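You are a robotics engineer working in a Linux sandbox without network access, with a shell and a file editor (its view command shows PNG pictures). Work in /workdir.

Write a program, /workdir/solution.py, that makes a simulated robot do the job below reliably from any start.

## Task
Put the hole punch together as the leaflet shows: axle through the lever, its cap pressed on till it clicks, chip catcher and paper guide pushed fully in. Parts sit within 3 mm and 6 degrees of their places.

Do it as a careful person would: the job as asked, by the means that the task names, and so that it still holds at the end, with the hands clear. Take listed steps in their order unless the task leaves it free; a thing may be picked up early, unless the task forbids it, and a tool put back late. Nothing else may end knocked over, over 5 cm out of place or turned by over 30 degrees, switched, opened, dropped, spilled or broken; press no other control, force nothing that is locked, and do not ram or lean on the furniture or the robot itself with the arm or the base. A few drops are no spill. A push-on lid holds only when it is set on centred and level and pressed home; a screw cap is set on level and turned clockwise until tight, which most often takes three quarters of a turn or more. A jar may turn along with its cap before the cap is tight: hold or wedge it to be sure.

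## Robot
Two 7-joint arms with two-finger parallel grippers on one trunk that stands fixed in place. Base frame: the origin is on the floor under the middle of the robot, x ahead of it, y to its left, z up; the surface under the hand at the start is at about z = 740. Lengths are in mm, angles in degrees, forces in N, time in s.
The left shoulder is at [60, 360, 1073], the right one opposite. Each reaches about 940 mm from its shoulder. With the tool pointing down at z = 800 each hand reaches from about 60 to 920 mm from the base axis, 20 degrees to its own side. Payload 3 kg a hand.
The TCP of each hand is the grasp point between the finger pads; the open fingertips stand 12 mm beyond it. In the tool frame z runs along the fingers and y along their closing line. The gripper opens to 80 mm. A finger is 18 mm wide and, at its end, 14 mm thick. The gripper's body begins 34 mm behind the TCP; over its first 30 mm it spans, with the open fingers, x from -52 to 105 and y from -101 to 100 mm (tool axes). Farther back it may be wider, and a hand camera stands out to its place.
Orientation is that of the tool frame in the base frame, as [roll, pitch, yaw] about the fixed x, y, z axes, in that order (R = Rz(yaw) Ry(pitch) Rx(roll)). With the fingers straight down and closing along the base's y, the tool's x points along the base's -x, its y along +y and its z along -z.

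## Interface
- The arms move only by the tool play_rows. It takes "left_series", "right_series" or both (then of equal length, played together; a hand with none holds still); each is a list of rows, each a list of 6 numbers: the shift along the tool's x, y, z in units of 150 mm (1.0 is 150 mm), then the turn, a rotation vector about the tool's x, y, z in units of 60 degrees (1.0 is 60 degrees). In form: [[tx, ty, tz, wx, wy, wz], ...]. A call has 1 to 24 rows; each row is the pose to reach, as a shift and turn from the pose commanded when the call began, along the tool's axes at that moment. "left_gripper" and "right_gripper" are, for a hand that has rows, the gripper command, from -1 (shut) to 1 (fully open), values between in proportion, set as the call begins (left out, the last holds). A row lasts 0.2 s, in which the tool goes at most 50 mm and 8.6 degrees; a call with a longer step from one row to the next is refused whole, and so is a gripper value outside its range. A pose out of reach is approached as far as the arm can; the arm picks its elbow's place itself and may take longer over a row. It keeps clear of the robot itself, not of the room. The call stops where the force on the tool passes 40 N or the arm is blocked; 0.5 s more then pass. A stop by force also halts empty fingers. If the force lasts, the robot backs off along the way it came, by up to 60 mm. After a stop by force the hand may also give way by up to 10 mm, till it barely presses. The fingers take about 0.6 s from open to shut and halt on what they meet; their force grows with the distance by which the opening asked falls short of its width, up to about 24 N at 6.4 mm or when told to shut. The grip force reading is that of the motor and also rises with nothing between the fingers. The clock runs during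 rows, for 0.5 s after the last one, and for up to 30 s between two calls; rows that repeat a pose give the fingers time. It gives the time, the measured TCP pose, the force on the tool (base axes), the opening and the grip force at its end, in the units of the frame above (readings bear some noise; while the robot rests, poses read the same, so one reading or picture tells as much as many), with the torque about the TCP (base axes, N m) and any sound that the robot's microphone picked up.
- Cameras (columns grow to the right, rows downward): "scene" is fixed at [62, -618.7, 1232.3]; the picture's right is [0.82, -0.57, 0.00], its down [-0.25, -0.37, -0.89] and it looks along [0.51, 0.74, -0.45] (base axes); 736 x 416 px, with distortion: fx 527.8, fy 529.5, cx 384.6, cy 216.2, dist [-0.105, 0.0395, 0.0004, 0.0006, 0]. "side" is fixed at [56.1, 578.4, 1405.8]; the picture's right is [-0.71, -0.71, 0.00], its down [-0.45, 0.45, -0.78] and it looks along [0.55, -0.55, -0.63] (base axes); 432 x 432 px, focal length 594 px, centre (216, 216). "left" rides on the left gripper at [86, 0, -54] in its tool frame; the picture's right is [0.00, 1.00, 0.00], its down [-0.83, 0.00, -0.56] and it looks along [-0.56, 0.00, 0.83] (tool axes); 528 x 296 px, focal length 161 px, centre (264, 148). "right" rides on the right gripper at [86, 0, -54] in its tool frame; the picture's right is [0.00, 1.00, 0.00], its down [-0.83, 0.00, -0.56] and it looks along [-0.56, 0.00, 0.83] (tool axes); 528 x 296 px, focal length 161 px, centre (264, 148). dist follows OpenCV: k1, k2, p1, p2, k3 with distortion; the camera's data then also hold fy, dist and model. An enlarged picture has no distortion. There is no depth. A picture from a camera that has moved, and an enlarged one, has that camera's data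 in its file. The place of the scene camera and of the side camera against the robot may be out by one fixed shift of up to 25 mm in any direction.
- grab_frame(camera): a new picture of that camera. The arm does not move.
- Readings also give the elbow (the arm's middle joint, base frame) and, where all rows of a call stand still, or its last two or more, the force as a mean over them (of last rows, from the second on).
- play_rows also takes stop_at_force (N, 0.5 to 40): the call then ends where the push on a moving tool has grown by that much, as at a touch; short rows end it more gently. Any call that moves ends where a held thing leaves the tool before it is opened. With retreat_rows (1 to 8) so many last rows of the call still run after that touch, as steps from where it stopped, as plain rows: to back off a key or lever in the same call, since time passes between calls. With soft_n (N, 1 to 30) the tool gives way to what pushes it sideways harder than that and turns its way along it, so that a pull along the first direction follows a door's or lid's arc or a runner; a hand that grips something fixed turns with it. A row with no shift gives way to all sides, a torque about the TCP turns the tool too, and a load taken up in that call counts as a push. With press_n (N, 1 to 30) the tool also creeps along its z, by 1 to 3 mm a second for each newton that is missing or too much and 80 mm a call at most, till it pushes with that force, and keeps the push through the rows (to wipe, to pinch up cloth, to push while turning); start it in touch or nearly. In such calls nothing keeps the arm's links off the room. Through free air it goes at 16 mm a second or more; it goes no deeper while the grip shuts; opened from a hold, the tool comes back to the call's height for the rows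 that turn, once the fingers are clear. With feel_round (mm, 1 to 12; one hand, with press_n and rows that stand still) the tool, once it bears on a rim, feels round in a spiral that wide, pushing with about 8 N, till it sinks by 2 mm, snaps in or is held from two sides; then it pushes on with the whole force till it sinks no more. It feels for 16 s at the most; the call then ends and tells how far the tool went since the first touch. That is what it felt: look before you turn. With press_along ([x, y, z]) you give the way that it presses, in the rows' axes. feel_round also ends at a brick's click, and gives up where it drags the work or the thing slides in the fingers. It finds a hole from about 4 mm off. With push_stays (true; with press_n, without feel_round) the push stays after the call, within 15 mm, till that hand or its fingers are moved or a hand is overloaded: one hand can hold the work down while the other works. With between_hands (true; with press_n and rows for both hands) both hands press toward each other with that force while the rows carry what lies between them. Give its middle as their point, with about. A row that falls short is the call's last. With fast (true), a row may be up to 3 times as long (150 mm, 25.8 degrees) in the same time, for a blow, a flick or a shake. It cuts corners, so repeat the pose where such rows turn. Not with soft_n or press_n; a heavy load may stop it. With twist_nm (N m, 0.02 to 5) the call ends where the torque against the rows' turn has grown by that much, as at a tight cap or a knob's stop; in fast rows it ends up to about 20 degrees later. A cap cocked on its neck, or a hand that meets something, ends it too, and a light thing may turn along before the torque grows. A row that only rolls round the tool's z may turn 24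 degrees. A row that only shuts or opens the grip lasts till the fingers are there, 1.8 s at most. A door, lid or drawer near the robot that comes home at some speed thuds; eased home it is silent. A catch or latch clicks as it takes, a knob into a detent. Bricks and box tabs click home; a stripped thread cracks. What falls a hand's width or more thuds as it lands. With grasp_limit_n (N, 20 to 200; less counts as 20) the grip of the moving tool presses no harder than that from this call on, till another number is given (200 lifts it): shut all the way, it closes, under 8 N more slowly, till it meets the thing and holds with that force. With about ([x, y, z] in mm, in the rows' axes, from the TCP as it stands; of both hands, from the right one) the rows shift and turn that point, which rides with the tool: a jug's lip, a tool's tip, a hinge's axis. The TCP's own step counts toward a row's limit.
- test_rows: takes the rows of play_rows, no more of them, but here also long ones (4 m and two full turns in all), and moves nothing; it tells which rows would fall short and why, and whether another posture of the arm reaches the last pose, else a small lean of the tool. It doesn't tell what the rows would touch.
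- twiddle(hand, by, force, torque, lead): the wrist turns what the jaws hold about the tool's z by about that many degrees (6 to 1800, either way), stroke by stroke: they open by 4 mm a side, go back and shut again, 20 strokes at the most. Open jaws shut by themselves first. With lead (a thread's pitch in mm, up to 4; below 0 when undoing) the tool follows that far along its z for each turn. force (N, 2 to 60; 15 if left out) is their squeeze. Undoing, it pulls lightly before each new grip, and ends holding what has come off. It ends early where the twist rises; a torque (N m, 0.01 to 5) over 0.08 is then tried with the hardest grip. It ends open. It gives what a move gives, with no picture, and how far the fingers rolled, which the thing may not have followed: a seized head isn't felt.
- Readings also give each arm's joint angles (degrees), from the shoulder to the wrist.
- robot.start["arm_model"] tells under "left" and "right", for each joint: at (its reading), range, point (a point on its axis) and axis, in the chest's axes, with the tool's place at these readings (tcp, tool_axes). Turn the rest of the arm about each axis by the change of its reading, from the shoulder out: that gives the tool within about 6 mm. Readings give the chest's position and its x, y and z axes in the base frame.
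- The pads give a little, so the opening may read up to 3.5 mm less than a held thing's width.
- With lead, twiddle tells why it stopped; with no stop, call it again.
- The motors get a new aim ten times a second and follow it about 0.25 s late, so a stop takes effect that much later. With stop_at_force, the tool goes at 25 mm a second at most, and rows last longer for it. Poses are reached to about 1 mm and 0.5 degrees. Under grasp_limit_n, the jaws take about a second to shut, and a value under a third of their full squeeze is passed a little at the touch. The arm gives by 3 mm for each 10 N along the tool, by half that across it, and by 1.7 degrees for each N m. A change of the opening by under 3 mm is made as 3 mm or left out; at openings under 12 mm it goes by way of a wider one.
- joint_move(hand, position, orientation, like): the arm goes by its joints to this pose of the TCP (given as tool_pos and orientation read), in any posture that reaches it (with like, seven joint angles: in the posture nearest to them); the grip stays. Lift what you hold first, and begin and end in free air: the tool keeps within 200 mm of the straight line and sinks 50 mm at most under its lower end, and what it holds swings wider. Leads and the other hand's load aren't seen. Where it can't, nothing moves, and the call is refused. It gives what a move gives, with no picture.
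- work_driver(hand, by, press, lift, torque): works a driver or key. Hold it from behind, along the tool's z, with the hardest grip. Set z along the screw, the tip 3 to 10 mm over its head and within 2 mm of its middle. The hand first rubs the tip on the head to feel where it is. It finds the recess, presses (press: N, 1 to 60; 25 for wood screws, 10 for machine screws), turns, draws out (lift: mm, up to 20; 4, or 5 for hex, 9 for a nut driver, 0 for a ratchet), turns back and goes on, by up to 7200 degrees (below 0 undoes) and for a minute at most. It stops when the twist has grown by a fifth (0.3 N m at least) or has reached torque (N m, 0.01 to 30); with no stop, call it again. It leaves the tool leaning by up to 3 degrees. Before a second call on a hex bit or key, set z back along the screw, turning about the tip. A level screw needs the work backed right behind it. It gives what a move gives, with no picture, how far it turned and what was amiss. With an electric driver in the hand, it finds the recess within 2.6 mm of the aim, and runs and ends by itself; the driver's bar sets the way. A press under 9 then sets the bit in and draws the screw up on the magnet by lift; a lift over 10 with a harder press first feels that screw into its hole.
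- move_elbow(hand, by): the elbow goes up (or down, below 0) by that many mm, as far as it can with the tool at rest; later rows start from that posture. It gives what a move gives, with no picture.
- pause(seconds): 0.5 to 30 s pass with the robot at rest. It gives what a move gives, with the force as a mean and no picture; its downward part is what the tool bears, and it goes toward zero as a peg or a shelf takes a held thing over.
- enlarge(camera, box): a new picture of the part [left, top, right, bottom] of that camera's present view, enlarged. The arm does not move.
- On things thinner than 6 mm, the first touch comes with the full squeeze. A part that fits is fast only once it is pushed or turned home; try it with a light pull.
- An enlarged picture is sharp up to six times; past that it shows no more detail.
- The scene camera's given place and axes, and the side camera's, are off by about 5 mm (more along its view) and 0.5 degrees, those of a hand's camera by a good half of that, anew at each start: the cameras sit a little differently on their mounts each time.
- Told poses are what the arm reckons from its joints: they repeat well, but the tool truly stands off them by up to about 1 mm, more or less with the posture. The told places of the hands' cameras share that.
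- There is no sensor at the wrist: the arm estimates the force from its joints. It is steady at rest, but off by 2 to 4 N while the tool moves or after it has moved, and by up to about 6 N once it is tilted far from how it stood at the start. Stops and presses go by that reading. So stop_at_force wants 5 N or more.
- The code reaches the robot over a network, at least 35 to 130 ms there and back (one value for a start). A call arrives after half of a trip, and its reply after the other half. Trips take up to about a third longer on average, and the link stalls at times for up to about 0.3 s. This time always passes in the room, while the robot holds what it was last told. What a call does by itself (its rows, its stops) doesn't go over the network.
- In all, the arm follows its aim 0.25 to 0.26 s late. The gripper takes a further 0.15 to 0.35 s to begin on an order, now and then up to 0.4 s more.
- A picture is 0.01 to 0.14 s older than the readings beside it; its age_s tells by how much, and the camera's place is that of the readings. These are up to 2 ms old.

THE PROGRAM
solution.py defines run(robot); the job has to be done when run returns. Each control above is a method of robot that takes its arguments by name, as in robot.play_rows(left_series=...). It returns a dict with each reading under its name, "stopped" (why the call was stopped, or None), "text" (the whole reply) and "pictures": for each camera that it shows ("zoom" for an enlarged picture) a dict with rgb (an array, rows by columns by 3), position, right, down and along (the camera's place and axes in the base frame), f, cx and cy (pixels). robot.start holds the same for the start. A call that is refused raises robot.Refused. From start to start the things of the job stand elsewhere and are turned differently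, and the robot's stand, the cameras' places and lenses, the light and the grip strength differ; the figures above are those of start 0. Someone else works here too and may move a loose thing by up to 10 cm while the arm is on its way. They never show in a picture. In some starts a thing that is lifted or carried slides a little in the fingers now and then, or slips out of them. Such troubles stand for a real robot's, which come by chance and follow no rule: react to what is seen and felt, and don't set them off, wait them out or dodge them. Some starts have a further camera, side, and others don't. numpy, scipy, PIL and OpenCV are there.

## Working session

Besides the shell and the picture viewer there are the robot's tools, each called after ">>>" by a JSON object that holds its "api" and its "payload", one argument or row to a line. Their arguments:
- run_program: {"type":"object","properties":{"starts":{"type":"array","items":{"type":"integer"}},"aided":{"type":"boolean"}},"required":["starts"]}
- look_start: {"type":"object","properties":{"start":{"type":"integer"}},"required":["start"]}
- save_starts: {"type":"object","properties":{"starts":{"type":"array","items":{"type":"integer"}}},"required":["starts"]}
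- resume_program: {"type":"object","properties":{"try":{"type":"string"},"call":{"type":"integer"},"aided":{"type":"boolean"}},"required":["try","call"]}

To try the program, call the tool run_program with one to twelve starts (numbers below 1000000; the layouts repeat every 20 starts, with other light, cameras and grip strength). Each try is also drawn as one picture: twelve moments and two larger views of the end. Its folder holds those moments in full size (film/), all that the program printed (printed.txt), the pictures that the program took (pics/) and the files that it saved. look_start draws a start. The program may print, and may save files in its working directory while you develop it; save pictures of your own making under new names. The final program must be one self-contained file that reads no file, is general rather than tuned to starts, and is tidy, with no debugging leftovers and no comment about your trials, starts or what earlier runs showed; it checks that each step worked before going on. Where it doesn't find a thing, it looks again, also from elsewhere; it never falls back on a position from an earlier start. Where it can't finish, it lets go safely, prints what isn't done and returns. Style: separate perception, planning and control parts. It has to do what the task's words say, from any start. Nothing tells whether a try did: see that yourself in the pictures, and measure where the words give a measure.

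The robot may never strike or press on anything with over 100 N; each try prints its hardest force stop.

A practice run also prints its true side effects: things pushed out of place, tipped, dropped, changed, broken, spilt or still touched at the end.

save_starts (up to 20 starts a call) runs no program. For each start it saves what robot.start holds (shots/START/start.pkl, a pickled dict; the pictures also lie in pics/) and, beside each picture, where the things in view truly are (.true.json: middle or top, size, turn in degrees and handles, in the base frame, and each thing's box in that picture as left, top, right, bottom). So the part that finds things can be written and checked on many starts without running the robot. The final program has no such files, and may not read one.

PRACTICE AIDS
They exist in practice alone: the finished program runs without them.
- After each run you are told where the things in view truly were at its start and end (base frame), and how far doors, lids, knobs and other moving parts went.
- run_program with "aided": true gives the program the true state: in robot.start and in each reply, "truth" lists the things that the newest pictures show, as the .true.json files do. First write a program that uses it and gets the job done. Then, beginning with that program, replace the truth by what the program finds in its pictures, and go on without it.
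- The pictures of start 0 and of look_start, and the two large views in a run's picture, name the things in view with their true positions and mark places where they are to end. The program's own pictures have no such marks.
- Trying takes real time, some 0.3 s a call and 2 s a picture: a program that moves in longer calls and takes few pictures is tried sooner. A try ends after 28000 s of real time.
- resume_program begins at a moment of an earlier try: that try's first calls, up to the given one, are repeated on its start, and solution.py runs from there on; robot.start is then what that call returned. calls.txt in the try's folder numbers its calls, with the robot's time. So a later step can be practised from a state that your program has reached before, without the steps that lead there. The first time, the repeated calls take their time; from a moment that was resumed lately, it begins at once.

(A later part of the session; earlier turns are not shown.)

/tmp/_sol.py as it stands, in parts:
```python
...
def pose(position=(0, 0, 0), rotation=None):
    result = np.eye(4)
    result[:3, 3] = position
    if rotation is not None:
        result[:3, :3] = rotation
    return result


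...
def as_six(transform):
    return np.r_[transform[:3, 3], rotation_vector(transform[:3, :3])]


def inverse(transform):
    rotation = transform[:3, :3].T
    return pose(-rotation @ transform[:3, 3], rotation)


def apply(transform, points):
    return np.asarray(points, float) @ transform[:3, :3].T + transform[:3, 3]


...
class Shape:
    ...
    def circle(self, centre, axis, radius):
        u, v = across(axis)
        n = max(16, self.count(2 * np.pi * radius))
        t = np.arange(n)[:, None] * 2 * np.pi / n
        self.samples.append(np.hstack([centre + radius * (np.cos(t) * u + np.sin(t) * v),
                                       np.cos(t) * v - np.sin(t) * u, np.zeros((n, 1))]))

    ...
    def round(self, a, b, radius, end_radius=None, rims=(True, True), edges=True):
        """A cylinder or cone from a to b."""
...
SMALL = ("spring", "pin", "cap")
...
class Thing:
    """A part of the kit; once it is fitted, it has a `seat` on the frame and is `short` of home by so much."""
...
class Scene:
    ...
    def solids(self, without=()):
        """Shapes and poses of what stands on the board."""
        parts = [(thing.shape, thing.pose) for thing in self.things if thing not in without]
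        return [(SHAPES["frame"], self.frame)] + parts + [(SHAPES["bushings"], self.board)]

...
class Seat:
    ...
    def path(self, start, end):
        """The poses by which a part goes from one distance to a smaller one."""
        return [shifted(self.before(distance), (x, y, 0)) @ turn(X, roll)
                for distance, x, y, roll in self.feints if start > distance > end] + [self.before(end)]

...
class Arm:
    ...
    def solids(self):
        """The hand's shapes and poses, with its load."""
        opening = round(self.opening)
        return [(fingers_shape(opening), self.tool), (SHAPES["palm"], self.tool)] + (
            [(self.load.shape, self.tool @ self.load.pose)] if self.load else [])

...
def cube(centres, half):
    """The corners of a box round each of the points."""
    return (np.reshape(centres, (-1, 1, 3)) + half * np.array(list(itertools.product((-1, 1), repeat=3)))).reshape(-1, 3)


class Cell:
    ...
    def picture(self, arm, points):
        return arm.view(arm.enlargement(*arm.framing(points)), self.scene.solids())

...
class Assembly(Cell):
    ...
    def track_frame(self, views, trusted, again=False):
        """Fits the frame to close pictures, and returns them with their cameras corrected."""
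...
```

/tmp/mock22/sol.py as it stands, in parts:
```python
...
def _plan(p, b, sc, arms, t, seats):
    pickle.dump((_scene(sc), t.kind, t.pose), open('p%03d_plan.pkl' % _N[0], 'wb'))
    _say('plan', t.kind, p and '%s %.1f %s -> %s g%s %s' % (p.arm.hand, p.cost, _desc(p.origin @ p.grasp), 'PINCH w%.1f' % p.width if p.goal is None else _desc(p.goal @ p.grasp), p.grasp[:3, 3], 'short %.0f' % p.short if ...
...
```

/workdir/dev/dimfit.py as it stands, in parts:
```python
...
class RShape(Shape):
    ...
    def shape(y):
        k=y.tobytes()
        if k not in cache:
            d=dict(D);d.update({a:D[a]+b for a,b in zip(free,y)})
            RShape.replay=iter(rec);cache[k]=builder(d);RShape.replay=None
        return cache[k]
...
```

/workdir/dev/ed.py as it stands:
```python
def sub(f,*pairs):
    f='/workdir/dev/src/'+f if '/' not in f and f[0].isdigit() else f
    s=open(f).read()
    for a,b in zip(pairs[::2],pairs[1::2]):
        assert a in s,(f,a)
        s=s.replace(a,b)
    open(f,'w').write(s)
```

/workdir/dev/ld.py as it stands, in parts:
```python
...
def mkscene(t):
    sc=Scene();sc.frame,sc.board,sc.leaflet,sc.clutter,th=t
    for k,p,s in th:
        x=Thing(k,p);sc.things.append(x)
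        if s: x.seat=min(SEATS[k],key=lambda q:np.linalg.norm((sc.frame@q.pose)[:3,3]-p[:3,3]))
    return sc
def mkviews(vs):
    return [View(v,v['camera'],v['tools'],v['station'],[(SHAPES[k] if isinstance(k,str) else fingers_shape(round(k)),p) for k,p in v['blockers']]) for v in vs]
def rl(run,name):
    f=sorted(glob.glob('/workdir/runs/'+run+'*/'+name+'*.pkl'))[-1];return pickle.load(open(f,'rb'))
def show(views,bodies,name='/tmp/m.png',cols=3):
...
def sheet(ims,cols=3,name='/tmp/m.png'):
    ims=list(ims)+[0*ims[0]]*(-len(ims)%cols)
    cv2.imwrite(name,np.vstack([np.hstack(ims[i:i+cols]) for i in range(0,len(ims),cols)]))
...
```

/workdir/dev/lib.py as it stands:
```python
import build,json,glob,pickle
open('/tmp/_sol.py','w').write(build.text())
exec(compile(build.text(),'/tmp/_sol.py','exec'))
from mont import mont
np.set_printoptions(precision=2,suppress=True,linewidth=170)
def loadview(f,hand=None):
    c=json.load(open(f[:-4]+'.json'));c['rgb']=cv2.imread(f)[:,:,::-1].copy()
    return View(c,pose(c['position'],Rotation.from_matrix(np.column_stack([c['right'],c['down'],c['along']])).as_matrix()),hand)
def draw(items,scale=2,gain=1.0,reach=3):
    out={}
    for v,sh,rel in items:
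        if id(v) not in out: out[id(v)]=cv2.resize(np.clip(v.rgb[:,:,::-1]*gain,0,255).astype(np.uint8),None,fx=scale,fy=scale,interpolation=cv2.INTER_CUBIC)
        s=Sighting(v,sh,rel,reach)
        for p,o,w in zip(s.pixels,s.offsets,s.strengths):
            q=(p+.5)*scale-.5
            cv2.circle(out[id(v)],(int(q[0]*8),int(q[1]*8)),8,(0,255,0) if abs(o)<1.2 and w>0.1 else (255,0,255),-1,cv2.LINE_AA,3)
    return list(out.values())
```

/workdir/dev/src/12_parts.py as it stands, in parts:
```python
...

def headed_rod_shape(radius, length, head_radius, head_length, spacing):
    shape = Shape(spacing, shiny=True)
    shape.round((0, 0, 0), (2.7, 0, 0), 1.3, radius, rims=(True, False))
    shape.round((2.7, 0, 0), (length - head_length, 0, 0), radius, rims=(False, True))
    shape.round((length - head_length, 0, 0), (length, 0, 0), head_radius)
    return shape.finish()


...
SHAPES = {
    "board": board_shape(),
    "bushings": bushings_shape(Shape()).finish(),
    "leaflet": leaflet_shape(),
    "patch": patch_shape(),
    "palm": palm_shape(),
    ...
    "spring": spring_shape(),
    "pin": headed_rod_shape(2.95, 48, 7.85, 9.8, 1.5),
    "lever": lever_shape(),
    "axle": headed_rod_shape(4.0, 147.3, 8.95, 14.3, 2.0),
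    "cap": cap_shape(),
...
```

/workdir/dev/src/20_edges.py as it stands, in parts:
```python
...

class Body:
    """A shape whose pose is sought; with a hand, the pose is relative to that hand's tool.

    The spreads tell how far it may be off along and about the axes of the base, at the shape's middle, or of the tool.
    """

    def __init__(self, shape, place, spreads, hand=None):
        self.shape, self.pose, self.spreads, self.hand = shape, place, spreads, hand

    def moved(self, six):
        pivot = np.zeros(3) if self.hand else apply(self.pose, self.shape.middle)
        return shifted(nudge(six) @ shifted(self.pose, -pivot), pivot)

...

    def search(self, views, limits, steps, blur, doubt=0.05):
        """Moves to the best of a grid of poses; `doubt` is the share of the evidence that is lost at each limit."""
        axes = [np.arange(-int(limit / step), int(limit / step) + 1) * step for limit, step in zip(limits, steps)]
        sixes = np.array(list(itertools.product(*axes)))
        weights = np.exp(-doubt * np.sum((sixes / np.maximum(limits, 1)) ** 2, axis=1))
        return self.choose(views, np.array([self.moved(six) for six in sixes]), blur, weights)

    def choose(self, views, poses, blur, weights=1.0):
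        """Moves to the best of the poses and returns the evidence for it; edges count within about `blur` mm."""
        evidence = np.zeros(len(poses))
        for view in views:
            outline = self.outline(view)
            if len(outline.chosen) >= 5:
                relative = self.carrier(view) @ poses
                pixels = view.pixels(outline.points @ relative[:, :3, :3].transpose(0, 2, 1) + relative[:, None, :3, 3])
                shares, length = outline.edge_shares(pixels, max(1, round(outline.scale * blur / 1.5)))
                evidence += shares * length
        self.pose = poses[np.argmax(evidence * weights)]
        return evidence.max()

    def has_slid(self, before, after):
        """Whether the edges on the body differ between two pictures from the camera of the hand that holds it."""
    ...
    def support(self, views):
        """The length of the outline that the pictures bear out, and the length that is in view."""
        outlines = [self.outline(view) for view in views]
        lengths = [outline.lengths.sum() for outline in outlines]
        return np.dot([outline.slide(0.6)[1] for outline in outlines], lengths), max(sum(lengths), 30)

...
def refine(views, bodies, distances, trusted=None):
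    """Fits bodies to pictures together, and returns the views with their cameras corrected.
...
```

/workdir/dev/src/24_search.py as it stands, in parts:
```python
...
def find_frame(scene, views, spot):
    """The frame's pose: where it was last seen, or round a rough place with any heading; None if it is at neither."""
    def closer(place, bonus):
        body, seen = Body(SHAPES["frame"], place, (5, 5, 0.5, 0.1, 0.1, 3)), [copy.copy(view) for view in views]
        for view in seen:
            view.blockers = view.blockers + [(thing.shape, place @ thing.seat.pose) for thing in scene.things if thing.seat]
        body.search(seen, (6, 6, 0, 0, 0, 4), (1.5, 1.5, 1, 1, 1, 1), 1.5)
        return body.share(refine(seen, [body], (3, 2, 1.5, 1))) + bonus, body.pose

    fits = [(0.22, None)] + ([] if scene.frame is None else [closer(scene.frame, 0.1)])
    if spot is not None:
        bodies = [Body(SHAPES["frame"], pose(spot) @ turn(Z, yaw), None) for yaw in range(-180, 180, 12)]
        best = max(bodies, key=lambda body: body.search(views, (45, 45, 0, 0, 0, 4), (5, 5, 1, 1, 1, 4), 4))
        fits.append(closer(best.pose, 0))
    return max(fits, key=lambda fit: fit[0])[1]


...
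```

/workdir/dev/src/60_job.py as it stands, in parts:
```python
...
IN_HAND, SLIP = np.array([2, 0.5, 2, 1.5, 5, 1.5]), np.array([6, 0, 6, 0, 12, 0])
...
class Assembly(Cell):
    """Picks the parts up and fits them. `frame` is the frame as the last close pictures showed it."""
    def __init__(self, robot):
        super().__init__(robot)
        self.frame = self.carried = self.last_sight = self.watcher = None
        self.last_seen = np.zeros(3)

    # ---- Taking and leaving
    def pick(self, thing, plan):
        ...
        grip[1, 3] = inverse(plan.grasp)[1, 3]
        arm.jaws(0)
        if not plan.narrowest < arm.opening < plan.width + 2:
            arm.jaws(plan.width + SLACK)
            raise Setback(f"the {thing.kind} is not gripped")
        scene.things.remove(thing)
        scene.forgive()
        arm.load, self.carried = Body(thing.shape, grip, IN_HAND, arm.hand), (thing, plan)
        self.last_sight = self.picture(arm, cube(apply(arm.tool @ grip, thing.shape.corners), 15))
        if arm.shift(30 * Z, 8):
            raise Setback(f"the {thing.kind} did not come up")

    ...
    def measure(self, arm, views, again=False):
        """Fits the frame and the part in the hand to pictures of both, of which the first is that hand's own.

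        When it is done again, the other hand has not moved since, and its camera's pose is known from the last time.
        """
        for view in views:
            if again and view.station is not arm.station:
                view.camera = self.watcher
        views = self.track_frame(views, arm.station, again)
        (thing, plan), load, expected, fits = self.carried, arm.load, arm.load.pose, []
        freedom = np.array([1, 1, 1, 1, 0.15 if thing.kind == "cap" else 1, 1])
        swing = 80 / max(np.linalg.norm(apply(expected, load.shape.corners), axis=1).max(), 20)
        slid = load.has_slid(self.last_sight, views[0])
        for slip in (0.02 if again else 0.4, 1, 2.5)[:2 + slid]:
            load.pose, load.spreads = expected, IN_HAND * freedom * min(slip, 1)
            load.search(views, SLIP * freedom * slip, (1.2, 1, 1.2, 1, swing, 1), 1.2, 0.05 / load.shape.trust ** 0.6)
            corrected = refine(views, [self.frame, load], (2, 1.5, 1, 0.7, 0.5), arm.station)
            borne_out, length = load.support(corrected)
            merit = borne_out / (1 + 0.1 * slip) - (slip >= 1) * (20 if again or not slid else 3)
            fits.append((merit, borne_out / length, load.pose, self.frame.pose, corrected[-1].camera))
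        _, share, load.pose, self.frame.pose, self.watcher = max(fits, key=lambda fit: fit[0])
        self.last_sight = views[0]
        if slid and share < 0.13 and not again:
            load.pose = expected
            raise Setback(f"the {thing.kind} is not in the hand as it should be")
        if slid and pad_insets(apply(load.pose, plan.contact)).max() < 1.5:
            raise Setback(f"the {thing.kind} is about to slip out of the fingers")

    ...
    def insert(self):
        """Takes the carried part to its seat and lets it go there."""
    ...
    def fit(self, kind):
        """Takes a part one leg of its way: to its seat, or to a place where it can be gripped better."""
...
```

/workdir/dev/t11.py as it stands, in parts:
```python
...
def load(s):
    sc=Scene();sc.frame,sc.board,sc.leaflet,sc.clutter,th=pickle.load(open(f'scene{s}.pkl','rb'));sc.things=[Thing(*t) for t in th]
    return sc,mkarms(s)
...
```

```bash
cd /workdir/dev; export OMP_NUM_THREADS=1 OPENBLAS_NUM_THREADS=1; cat ed.py; cat > /tmp/e1.py <<'E'
import sys; sys.path.insert(0,'/workdir/dev')
from ed import sub
sub('12_parts.py','''def headed_rod_shape(radius, length, head_radius, head_length, spacing):''','''def headed_rod_shape(radius, length, head_radius, head_length, chamfer, spacing):''',
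'''    shape.round((length - head_length, 0, 0), (length, 0, 0), head_radius)
''','''    shape.round((length - head_length, 0, 0), (length - chamfer, 0, 0), head_radius, rims=(True, chamfer > 0.5))
    shape.round((length - chamfer, 0, 0), (length, 0, 0), head_radius, head_radius - chamfer, edges=False)
    shape.circle((length, 0, 0), X, head_radius - chamfer)
''',
'headed_rod_shape(2.95, 48, 7.85, 9.8, 1.5)','headed_rod_shape(2.85, 47.7, 7.85, 9.6, 0.3, 1.5)',
'headed_rod_shape(4.0, 147.3, 8.95, 14.3, 2.0)','headed_rod_shape(3.9, 147.1, 8.95, 14.5, 1.0, 2.0)')
sub('20_edges.py','''    def search(self, views, limits, steps, blur, doubt=0.05):
        """Moves to the best of a grid of poses; `doubt` is the share of the evidence that is lost at each limit."""
        axes = [np.arange(-int(limit / step), int(limit / step) + 1) * step for limit, step in zip(limits, steps)]
        sixes = np.array(list(itertools.product(*axes)))
        weights = np.exp(-doubt * np.sum((sixes / np.maximum(limits, 1)) ** 2, axis=1))
        return self.choose(views, np.array([self.moved(six) for six in sixes]), blur, weights)

    def choose(self, views, poses, blur, weights=1.0):
        """Moves to the best of the poses and returns the evidence for it; edges count within about `blur` mm."""
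        evidence = np.zeros(len(poses))
''','''    def search(self, views, limits, steps, blur, doubt=0.05):
        """Tries a grid of poses, as `choose` does; `doubt` is the share of the evidence that is lost at each limit."""
        sixes = grid(limits, steps)
        weights = np.exp(-doubt * np.sum((sixes / np.maximum(limits, 1)) ** 2, axis=1))
        return self.choose(views, np.array([self.moved(six) for six in sixes]), blur, weights)

    def choose(self, views, poses, blur, weights=1.0):
        """Moves to the best of the poses; edges count within about `blur` mm.

        Returns the three best that are well apart, each with the evidence for it.
        """
        evidence, found = np.zeros(len(poses)), []
''','''        self.pose = poses[np.argmax(evidence * weights)]
        return evidence.max()
''','''        evidence, corners = evidence * weights, poses[:, :3] @ np.insert(self.shape.corners[::3], 3, 1, axis=1).T
        while len(found) < 3 and evidence.max() >= 0:
            best = evidence.argmax()
            found.append((poses[best], evidence[best]))
            evidence[np.linalg.norm(corners - corners[best], axis=1).max(axis=1) < 3 * blur] = -1
        self.pose = found[0][0]
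        return found
''','''class Body:
    """A shape whose pose''','''def grid(limits, steps):
    axes = [np.arange(-int(limit / step), int(limit / step) + 1) * step for limit, step in zip(limits, steps)]
    return np.array(list(itertools.product(*axes)))


class Body:
    """A shape whose pose''')
sub('24_search.py','''(5, 5, 1, 1, 1, 4), 4))
''','''(5, 5, 1, 1, 1, 4), 4)[0][1])
''')
sub('60_job.py','''        slid = load.has_slid(self.last_sight, views[0])
        for slip in (0.02 if again else 0.4, 1, 2.5)[:2 + slid]:
            load.pose, load.spreads = expected, IN_HAND * freedom * min(slip, 1)
            load.search(views, SLIP * freedom * slip, (1.2, 1, 1.2, 1, swing, 1), 1.2, 0.05 / load.shape.trust ** 0.6)
            corrected = refine(views, [self.frame, load], (2, 1.5, 1, 0.7, 0.5), arm.station)
            borne_out, length = load.support(corrected)
            merit = borne_out / (1 + 0.1 * slip) - (slip >= 1) * (20 if again or not slid else 3)
            fits.append((merit, borne_out / length, load.pose, self.frame.pose, corrected[-1].camera))
        _, share, load.pose, self.frame.pose, self.watcher = max(fits, key=lambda fit: fit[0])
        self.last_sight = views[0]
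''','''        slid = load.has_slid(self.last_sight, views[0])
        earlier, frame = [] if slid else self.sightings[-8:], self.frame.pose
        for slip in (0.02 if again else 0.4, 1, 2.5)[:2 + slid]:
            load.pose, load.spreads = expected, IN_HAND * freedom * min(slip, 1)
            starts = load.search(views + earlier, SLIP * freedom * slip, (1.2, 1, 1.2, 1, swing, 1), 1.2,
                                 0.05 / load.shape.trust ** 0.6)
            for load.pose, _ in starts[:1 if slip < 1 or thing.kind in SMALL else 3]:
                self.frame.pose = frame
                corrected = refine(views, [self.frame, load], (2, 1.5, 1, 0.7, 0.5), arm.station)
                borne_out, length = load.support(corrected + earlier)
                merit = borne_out / (1 + 0.1 * slip) - (slip >= 1) * (20 if again or not slid else 3)
                fits.append((merit, borne_out / length, load.pose, self.frame.pose, corrected))
        _, share, load.pose, self.frame.pose, views = max(fits, key=lambda fit: fit[0])
        self.last_sight, self.watcher, self.sightings = views[0], views[-1].camera, earlier + views
''','''        self.last_seen = np.zeros(3)
''','''        self.last_seen, self.sightings = np.zeros(3), []
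''','''        self.last_sight = self.picture(arm, cube(apply(arm.tool @ grip, thing.shape.corners), 15))
''','''        self.last_sight, self.sightings = self.picture(arm, cube(apply(arm.tool @ grip, thing.shape.corners), 15)), []
''')
E
python3 /tmp/e1.py; cat > t39.py <<'E'
# replay all measures of runs through Assembly.measure: python3 t39.py RUNGLOB KINDS
import sys,lib,types,time
from ld import *
kinds=sys.argv[2].split(',')
for run in sorted(glob.glob('/workdir/runs/'+sys.argv[1])):
    c=Assembly.__new__(Assembly);load=None;lastplan=None
    for f in sorted(glob.glob(run+'/v*_measure.pkl'),key=lambda f:int(f.split('/v')[-1].split('_')[0])):
        d=pickle.load(open(f,'rb'));kind=d['part'];n=int(f.split('/v')[-1].split('_')[0])
        if kind not in kinds or 'watcher' not in d: continue
        pl=max(k for k in (int(p.split('/p')[-1].split('_')[0]) for p in glob.glob(run+'/p*_plan.pkl')) if k<n)
        if pl!=lastplan: load=Body(SHAPES[kind],d['load'],IN_HAND,d['hand']);c.sightings=[];first=d['load'];lastplan=pl
        vs=mkviews(d['views']);sc=mkscene(d['scene']);c.scene=sc;c.frame=Body(SHAPES['frame'],d['frame'],None)
        for v in vs:
            v.blockers=[(s,p) for s,p in v.blockers if not any(s is q and np.allclose(p,r) for q,r in sc.solids())]+sc.solids()
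            if v.station==d['trusted']: v.station=d['trusted']
        arm=types.SimpleNamespace(load=load,station=d['trusted'])
        c.carried=(Thing(kind,np.eye(4)),types.SimpleNamespace(contact=np.array([apply(inverse(d['load']),np.zeros(3))])))
        c.last_sight=mkviews([d['last']])[0]
        if not d['again']: c.watcher=None
        t=time.time();old=as_six(d['load']@inverse(first))
        try: c.measure(arm,vs,d['again'])
        except Setback as e: print('SETBACK',e)
        s=load.support(c.sightings[-len(vs):])
        print('  ' if d['again'] else '>>',run[-3:],n,kind[:3],'%.2f %4.0f'%(s[0]/s[1],s[0]),'pool',len(c.sightings),as_six(load.pose@inverse(first)).round(1),'was',old[[0,2,4]].round(1),'part',(inverse(c.frame.pose)@vs[0].tools[d['hand']]@load.pose)[:3,3].round(1),'%.0fs'%(time.time()-t),flush=True)
E
(timeout 550 python3 t39.py '023*' axle,guide > /tmp/a.txt 2>&1 &  timeout 550 python3 t39.py '023*' catcher,lever > /tmp/b.txt 2>&1; wait); cat /tmp/a.txt /tmp/b.txt | sed 's/  */ /g'
```

```text
def sub(f,*pairs):
    f='/workdir/dev/src/'+f if '/' not in f and f[0].isdigit() else f
    s=open(f).read()
    for a,b in zip(pairs[::2],pairs[1::2]):
        assert a in s,(f,a)
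        s=s.replace(a,b)
    open(f,'w').write(s)
>> 116 355 axl 0.37 352 pool 5 [ 2.8 -0. -1.3 0. -0.2 0. ] was [-0. 0. 0.] part [ 58.4 -82.9 81.4] 2s
 116 364 axl 0.34 204 pool 8 [ 2.8 -0. -1.3 0. -0.2 0. ] was [ 1.6 -1.3 -0. ] part [ 57.8 -67.1 80.2] 1s
 116 373 axl 0.16 80 pool 11 [ 2.8 -0. -1.3 0. -0.3 0. ] was [-2.2 0.7 -0.8] part [ 56.9 -50. 78.3] 1s
>> 116 683 gui 0.41 648 pool 5 [-0.6 0. 1.5 0.3 -0.8 0.2] was [0. 0. 0.] part [-42.2 78.5 0.6] 1s
 116 692 gui 0.42 484 pool 8 [-0.6 0. 1.5 0.3 -0.8 0.2] was [-0.6 1.5 -0.7] part [-42.2 66.7 3.6] 1s
 116 701 gui 0.35 370 pool 11 [-0.6 0. 1.5 0.3 -0.8 0.2] was [-0.6 1.5 -0.7] part [-43.1 47.5 3.8] 1s
>> 119 423 axl 0.31 339 pool 5 [ 2.9 0.1 -2.7 0.2 0. 1.1] was [-0. 0. 0.] part [ 61.1 -83.8 80.5] 1s
 119 429 axl 0.41 254 pool 8 [ 2.9 0.1 -2.7 0.2 0. 1.1] was [ 2.5 -2.9 0.1] part [ 57.4 -66.1 79.5] 1s
 119 436 axl 0.28 164 pool 11 [ 2.9 0.1 -2.7 0.2 0. 1.1] was [ 2.5 -2.9 0.1] part [ 56.5 -45.4 78.8] 1s
>> 119 615 gui 0.33 542 pool 5 [ 1.5 -0. -2.5 -0.6 0.7 0.6] was [-0. 0. 0.] part [-43.7 81.7 3.8] 1s
 119 624 gui 0.36 330 pool 8 [ 1.4 -0. -2.5 -0.6 0.7 0.6] was [ 1.4 -2.5 0.7] part [-43. 66.9 4.8] 1s
 119 633 gui 0.25 194 pool 11 [ 1.4 -0. -2.5 -0.6 0.7 0.6] was [ 1.4 -2.5 0.7] part [-42.9 48.2 4.3] 1s
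>> 120 382 axl 0.38 472 pool 5 [ 0.8 -0. -1.7 -0. 0.6 -0.7] was [-0. -0. 0.] part [ 54.9 -80.1 79.2] 2s
 120 391 axl 0.35 228 pool 8 [ 0.8 -0. -1.7 -0. 0.6 -0.7] was [ 0.6 -1.8 0.7] part [ 57.1 -66.2 79.4] 1s
 120 400 axl 0.11 58 pool 11 [ 0.8 -0. -1.7 -0. 0.6 -0.7] was [-2.1 -0.6 1.1] part [ 57.3 -48.1 81.2] 1s
>> 120 411 axl 0.38 476 pool 13 [ 1. -0. -2. -0. 1.3 -0.5] was [ 2.5 -3.1 3.2] part [ 57.2 -76.1 83.1] 2s
 120 418 axl 0.35 230 pool 11 [ 1. -0. -2. -0. 1.3 -0.5] was [ 0.9 -2.2 1.4] part [ 57. -66.3 78.6] 1s
 120 427 axl 0.22 132 pool 11 [ 1. -0. -2. -0. 1.3 -0.5] was [-1.8 -6.8 6.5] part [ 50.1 -54.8 86.4] 1s
>> 120 438 axl 0.25 280 pool 13 [ 1.7 -0. -2.3 -0. 6.7 -0.6] was [ 1. -1.3 -1.8] part [ 56.4 -83.9 58.6] 2s
 120 444 axl 0.13 95 pool 11 [ 1.7 -0. -2.3 -0. 6.7 -0.6] was [ 0.2 -2.2 6.7] part [ 57.2 -67.3 79. ] 1s
>> 122 359 axl 0.33 441 pool 5 [ 0. 0.1 -1.3 0.1 -1.7 -0.2] was [0. 0. 0.] part [ 57.1 -78.4 76.8] 2s
 122 366 axl 0.45 380 pool 8 [ 0. 0.1 -1.3 0.1 -1.7 -0.2] was [ 0.5 -0.6 -0.3] part [ 57.6 -66.5 75.7] 1s
 122 375 axl 0.36 283 pool 11 [ 0. 0.1 -1.3 0.1 -1.8 -0.2] was [ 0.5 -0.6 -0.3] part [ 57.2 -45.1 75. ] 1s
>> 122 596 gui 0.27 565 pool 5 [ 0.1 -0. 1. 0.4 -2.2 0.2] was [-0. 0. 0.] part [-42.4 79.5 -0.5] 1s
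 122 605 gui 0.24 316 pool 8 [ 0. -0. 1. 0.4 -2.3 0.2] was [ 0.1 1. -2.2] part [-43.8 67.8 5.5] 1s
 122 614 gui 0.24 259 pool 11 [ 0. -0. 1. 0.4 -2.3 0.3] was [ 0.6 0.7 -3.8] part [-42.6 47.2 7.1] 1s
>> 116 270 lev 0.46 955 pool 5 [-0.1 0. 1. -0.3 -0.5 0.3] was [ 0. -0. 0.] part [ 56.6 -0.3 122.7] 2s
 116 278 lev 0.47 627 pool 8 [-0.1 0. 1. -0.3 -0.5 0.3] was [-0.1 1. -0.5] part [ 57.1 -0.4 113.1] 1s
 116 299 lev 0.43 536 pool 11 [-0.1 0. 1. -0.3 -0.7 0.3] was [-0.1 1. -0.5] part [56.5 -0.6 91.2] 1s
 116 319 lev 0.35 405 pool 11 [-0.1 0. 1. -0.3 -0.8 0.3] was [-0.1 1. -0.7] part [56.4 0.5 78.7] 1s
>> 116 483 cat 0.17 505 pool 5 [ 4.3 -0.2 -3.3 -0.3 -9.6 -0.2] was [-0. 0. 0.] part [ 10.7 -83.4 29. ] 9s
>> 116 577 cat 0.33 1068 pool 5 [ 0. 0. -0.2 1.3 0.7 -0.1] was [ 0. -0. 0.] part [ 14.8 -81.1 1.7] 2s
 116 586 cat 0.33 698 pool 8 [ 0. 0. -0.2 1.3 0.7 -0.1] was [ 0. -0.2 0.7] part [ 15.7 -64.8 4.9] 2s
>> 116 599 cat 0.34 1130 pool 13 [-1.2 0. 0.4 1.3 0.3 -0.2] was [ 0. -0.2 0.7] part [ 14.8 -79.2 3.9] 3s
 116 606 cat 0.35 731 pool 11 [-1.2 0. 0.4 1.3 0.3 -0.2] was [-0.9 0.1 0.7] part [ 13.3 -64.7 4.9] 2s
 116 613 cat 0.25 387 pool 11 [-1.2 0. 0.4 1.3 0.4 -0.2] was [-0.9 0.1 0.6] part [ 14.7 -46.6 5. ] 2s
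>> 119 336 lev 0.47 1001 pool 5 [-1.2 0.1 0.1 -0.2 0.1 -0.1] was [-0. 0. 0.] part [ 56.4 1. 124.2] 2s
 119 345 lev 0.51 702 pool 8 [-1.2 0.1 0.1 -0.2 0.1 -0.1] was [-1.2 0.1 0.1] part [ 56.6 -0.5 112.9] 1s
 119 366 lev 0.48 622 pool 11 [-1.2 0.1 0.1 -0.2 0.1 -0.1] was [-1.2 0.1 0.1] part [57.1 -0.4 90.5] 1s
 119 387 lev 0.45 519 pool 11 [-1.2 0.1 0.1 -0.2 0.1 -0.1] was [-1.2 0.1 0.1] part [56.6 -0.1 79.6] 1s
>> 119 525 cat 0.39 1393 pool 5 [ 0.7 -0. -0.7 0.3 -0.8 -0.1] was [-0. -0. 0.] part [ 14. -79.4 0.7] 2s
 119 534 cat 0.44 943 pool 8 [ 0.7 -0. -0.7 0.3 -0.7 -0.1] was [ 0.7 -0.7 -0.8] part [ 15.3 -65.2 4.2] 2s
 119 543 cat 0.40 692 pool 11 [ 0.7 -0. -0.7 0.3 -0.7 -0.1] was [ 0.7 -0.7 -0.7] part [ 14.5 -46.9 4.4] 2s
>> 120 298 lev 0.46 1017 pool 5 [-0.4 0. -0.5 -0.1 -0.2 -0.2] was [-0. 0. 0.] part [ 55.9 0.3 127.2] 2s
 120 305 lev 0.49 726 pool 8 [-0.4 0. -0.5 -0.1 -0.2 -0.2] was [-0.4 -0.5 -0.2] part [ 56.1 0.5 113. ] 1s
 120 326 lev 0.48 643 pool 11 [-0.4 0. -0.5 -0.1 -0.3 -0.2] was [-0.4 -0.5 -0.2] part [57.3 -0.3 90.3] 1s
 120 345 lev 0.44 477 pool 11 [-0.4 0. -0.5 -0.1 -0.4 -0.2] was [-0.4 -0.5 -0.3] part [57.5 1. 78.9] 2s
>> 122 275 lev 0.45 996 pool 5 [-1.1 -0.1 0.3 -0.5 -0.3 -0.3] was [-0. 0. 0.] part [ 57.2 0.6 125.1] 2s
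 122 284 lev 0.49 717 pool 8 [-1.1 -0.1 0.3 -0.5 -0.2 -0.3] was [-1.1 0.3 -0.3] part [ 56.7 -0.6 113.3] 1s
 122 305 lev 0.46 619 pool 11 [-1.1 -0.1 0.3 -0.5 -0.3 -0.3] was [-1.1 0.3 -0.2] part [56.6 -0.4 90.1] 1s
 122 325 lev 0.44 482 pool 11 [-1.1 -0.1 0.3 -0.5 -0.4 -0.3] was [-1.1 0.3 -0.3] part [56.2 0.4 79.4] 2s
>> 122 477 cat 0.28 1144 pool 5 [-1. 0.2 2.1 -3.3 3.4 -2.1] was [0. 0. 0.] part [ 14.9 -78.9 8.4] 2s
 122 486 cat 0.32 719 pool 8 [-1. 0.2 2.1 -3.3 3.4 -2.1] was [-1. 2.1 3.4] part [ 16.5 -66.3 3.7] 2s
>> 122 501 cat 0.23 909 pool 13 [-0.4 0.1 1.7 -3.2 2.6 -1.7] was [1.8 1.5 8.9] part [ 15.4 -84. -12.1] 3s
 122 510 cat 0.43 875 pool 11 [-1.1 -0.2 2.4 -2. 9.5 0.1] was [-1.4 2.6 9.4] part [ 15.3 -65.5 5.9] 2s
 122 519 cat 0.30 465 pool 11 [-1.1 -0.2 2.4 -2. 9.5 0.1] was [-1.4 2.6 9.5] part [ 14.8 -46. 4.9] 2s
```

```bash
cd /workdir/dev; export OMP_NUM_THREADS=1 OPENBLAS_NUM_THREADS=1; cat > t40.py <<'E'
from ld import *
import sys
d=rl(sys.argv[1],sys.argv[2]);kind=d['part'];vs=mkviews(d['views']);sc=mkscene(d['scene']);tr=d['trusted']
c=Assembly.__new__(Assembly);c.scene=sc;c.frame=Body(SHAPES['frame'],d['frame'],None)
for v in vs: v.blockers=[(s,p) for s,p in v.blockers if not any(s is q and np.allclose(p,r) for q,r in sc.solids())]+sc.solids()
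vs=c.track_frame(vs,tr,False);F=c.frame.pose
rng=np.random.default_rng(0);res=[]
for i in range(60):
    load=Body(SHAPES[kind],d['load'],IN_HAND*.5,d['hand']);c.frame.pose=F
    load.pose=load.moved(rng.normal(size=6)*[1.5,.4,1.5,1,float(sys.argv[3]),1])
    V=refine(vs,[c.frame,load],(3,2,1.5,1,.7,.5),tr);res.append((load.support(V)[0],as_six(load.pose@inverse(d['load'])).round(1),load.pose,V))
res.sort(key=lambda r:-r[0])
for r in res[:12]: print(round(r[0]),r[1])
load.pose=res[0][2];sheet(show(res[0][3],[load]))
E
python3 t40.py 023_start122 v359 1.5 > /tmp/a.txt; cp /tmp/m.png /tmp/m2.png; python3 t40.py 023_start122 v477 3;echo; cat /tmp/a.txt; python3 -c "
import cv2,numpy as np
cv2.imwrite('/tmp/m.png',np.vstack([cv2.imread('/tmp/m.png'),cv2.imread('/tmp/m2.png')]))"
```

```text
1501 [-0.3  0.   1.6 -4.2  2.3 -1. ]
1500 [-0.3  0.2  1.6 -4.   2.3 -0.9]
1489 [-0.2 -0.   1.4 -4.   2.2 -0.9]
1428 [-0.2  0.2  1.5 -3.9  2.2 -0.8]
1416 [-0.  -0.1  1.3 -3.8  2.3 -0.7]
1317 [-0.2  0.4  1.4 -1.5  2.6  0.4]
1266 [ 0.3 -0.1  0.8 -2.7  1.4  0. ]
1201 [-0.9  0.5  1.6 -3.8  2.4 -0.9]
1193 [-0.6 -0.1  1.2 -4.1  2.2 -0.9]
1191 [-0.8  0.3  1.5 -3.7  2.3 -0.8]
1083 [-0.9 -0.3  0.5 -3.9  2.2 -0.7]
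1073 [-0.5 -0.1  1.9 -2.6  3.2 -1.4]

472 [ 0.5  0.3 -1.3 -0.7 -0.5 -0.8]
469 [ 1.1  0.3 -1.3 -0.8 -0.6 -0.8]
468 [ 0.5  0.1 -1.2 -0.9 -0.5 -0.8]
466 [ 0.4  0.1 -1.2 -0.4 -0.4 -0.5]
464 [ 0.3  0.  -1.4  0.5 -0.5  0.2]
464 [ 0.1 -0.2 -0.8 -0.4 -0.3 -0.5]
461 [ 0.3  0.1 -0.9 -0.3 -0.4 -0.5]
460 [-0.1  0.1 -1.1 -0.9 -0.3 -0.9]
457 [ 0.3  0.3 -1.  -1.2 -0.4 -1.1]
453 [ 0.1 -0.  -1.3  0.8 -0.4  0.3]
448 [-0.2 -0.1 -0.9 -0.7 -1.9 -0.7]
448 [-0.4  0.1 -0.9  0.5 -0.3  0.1]
```

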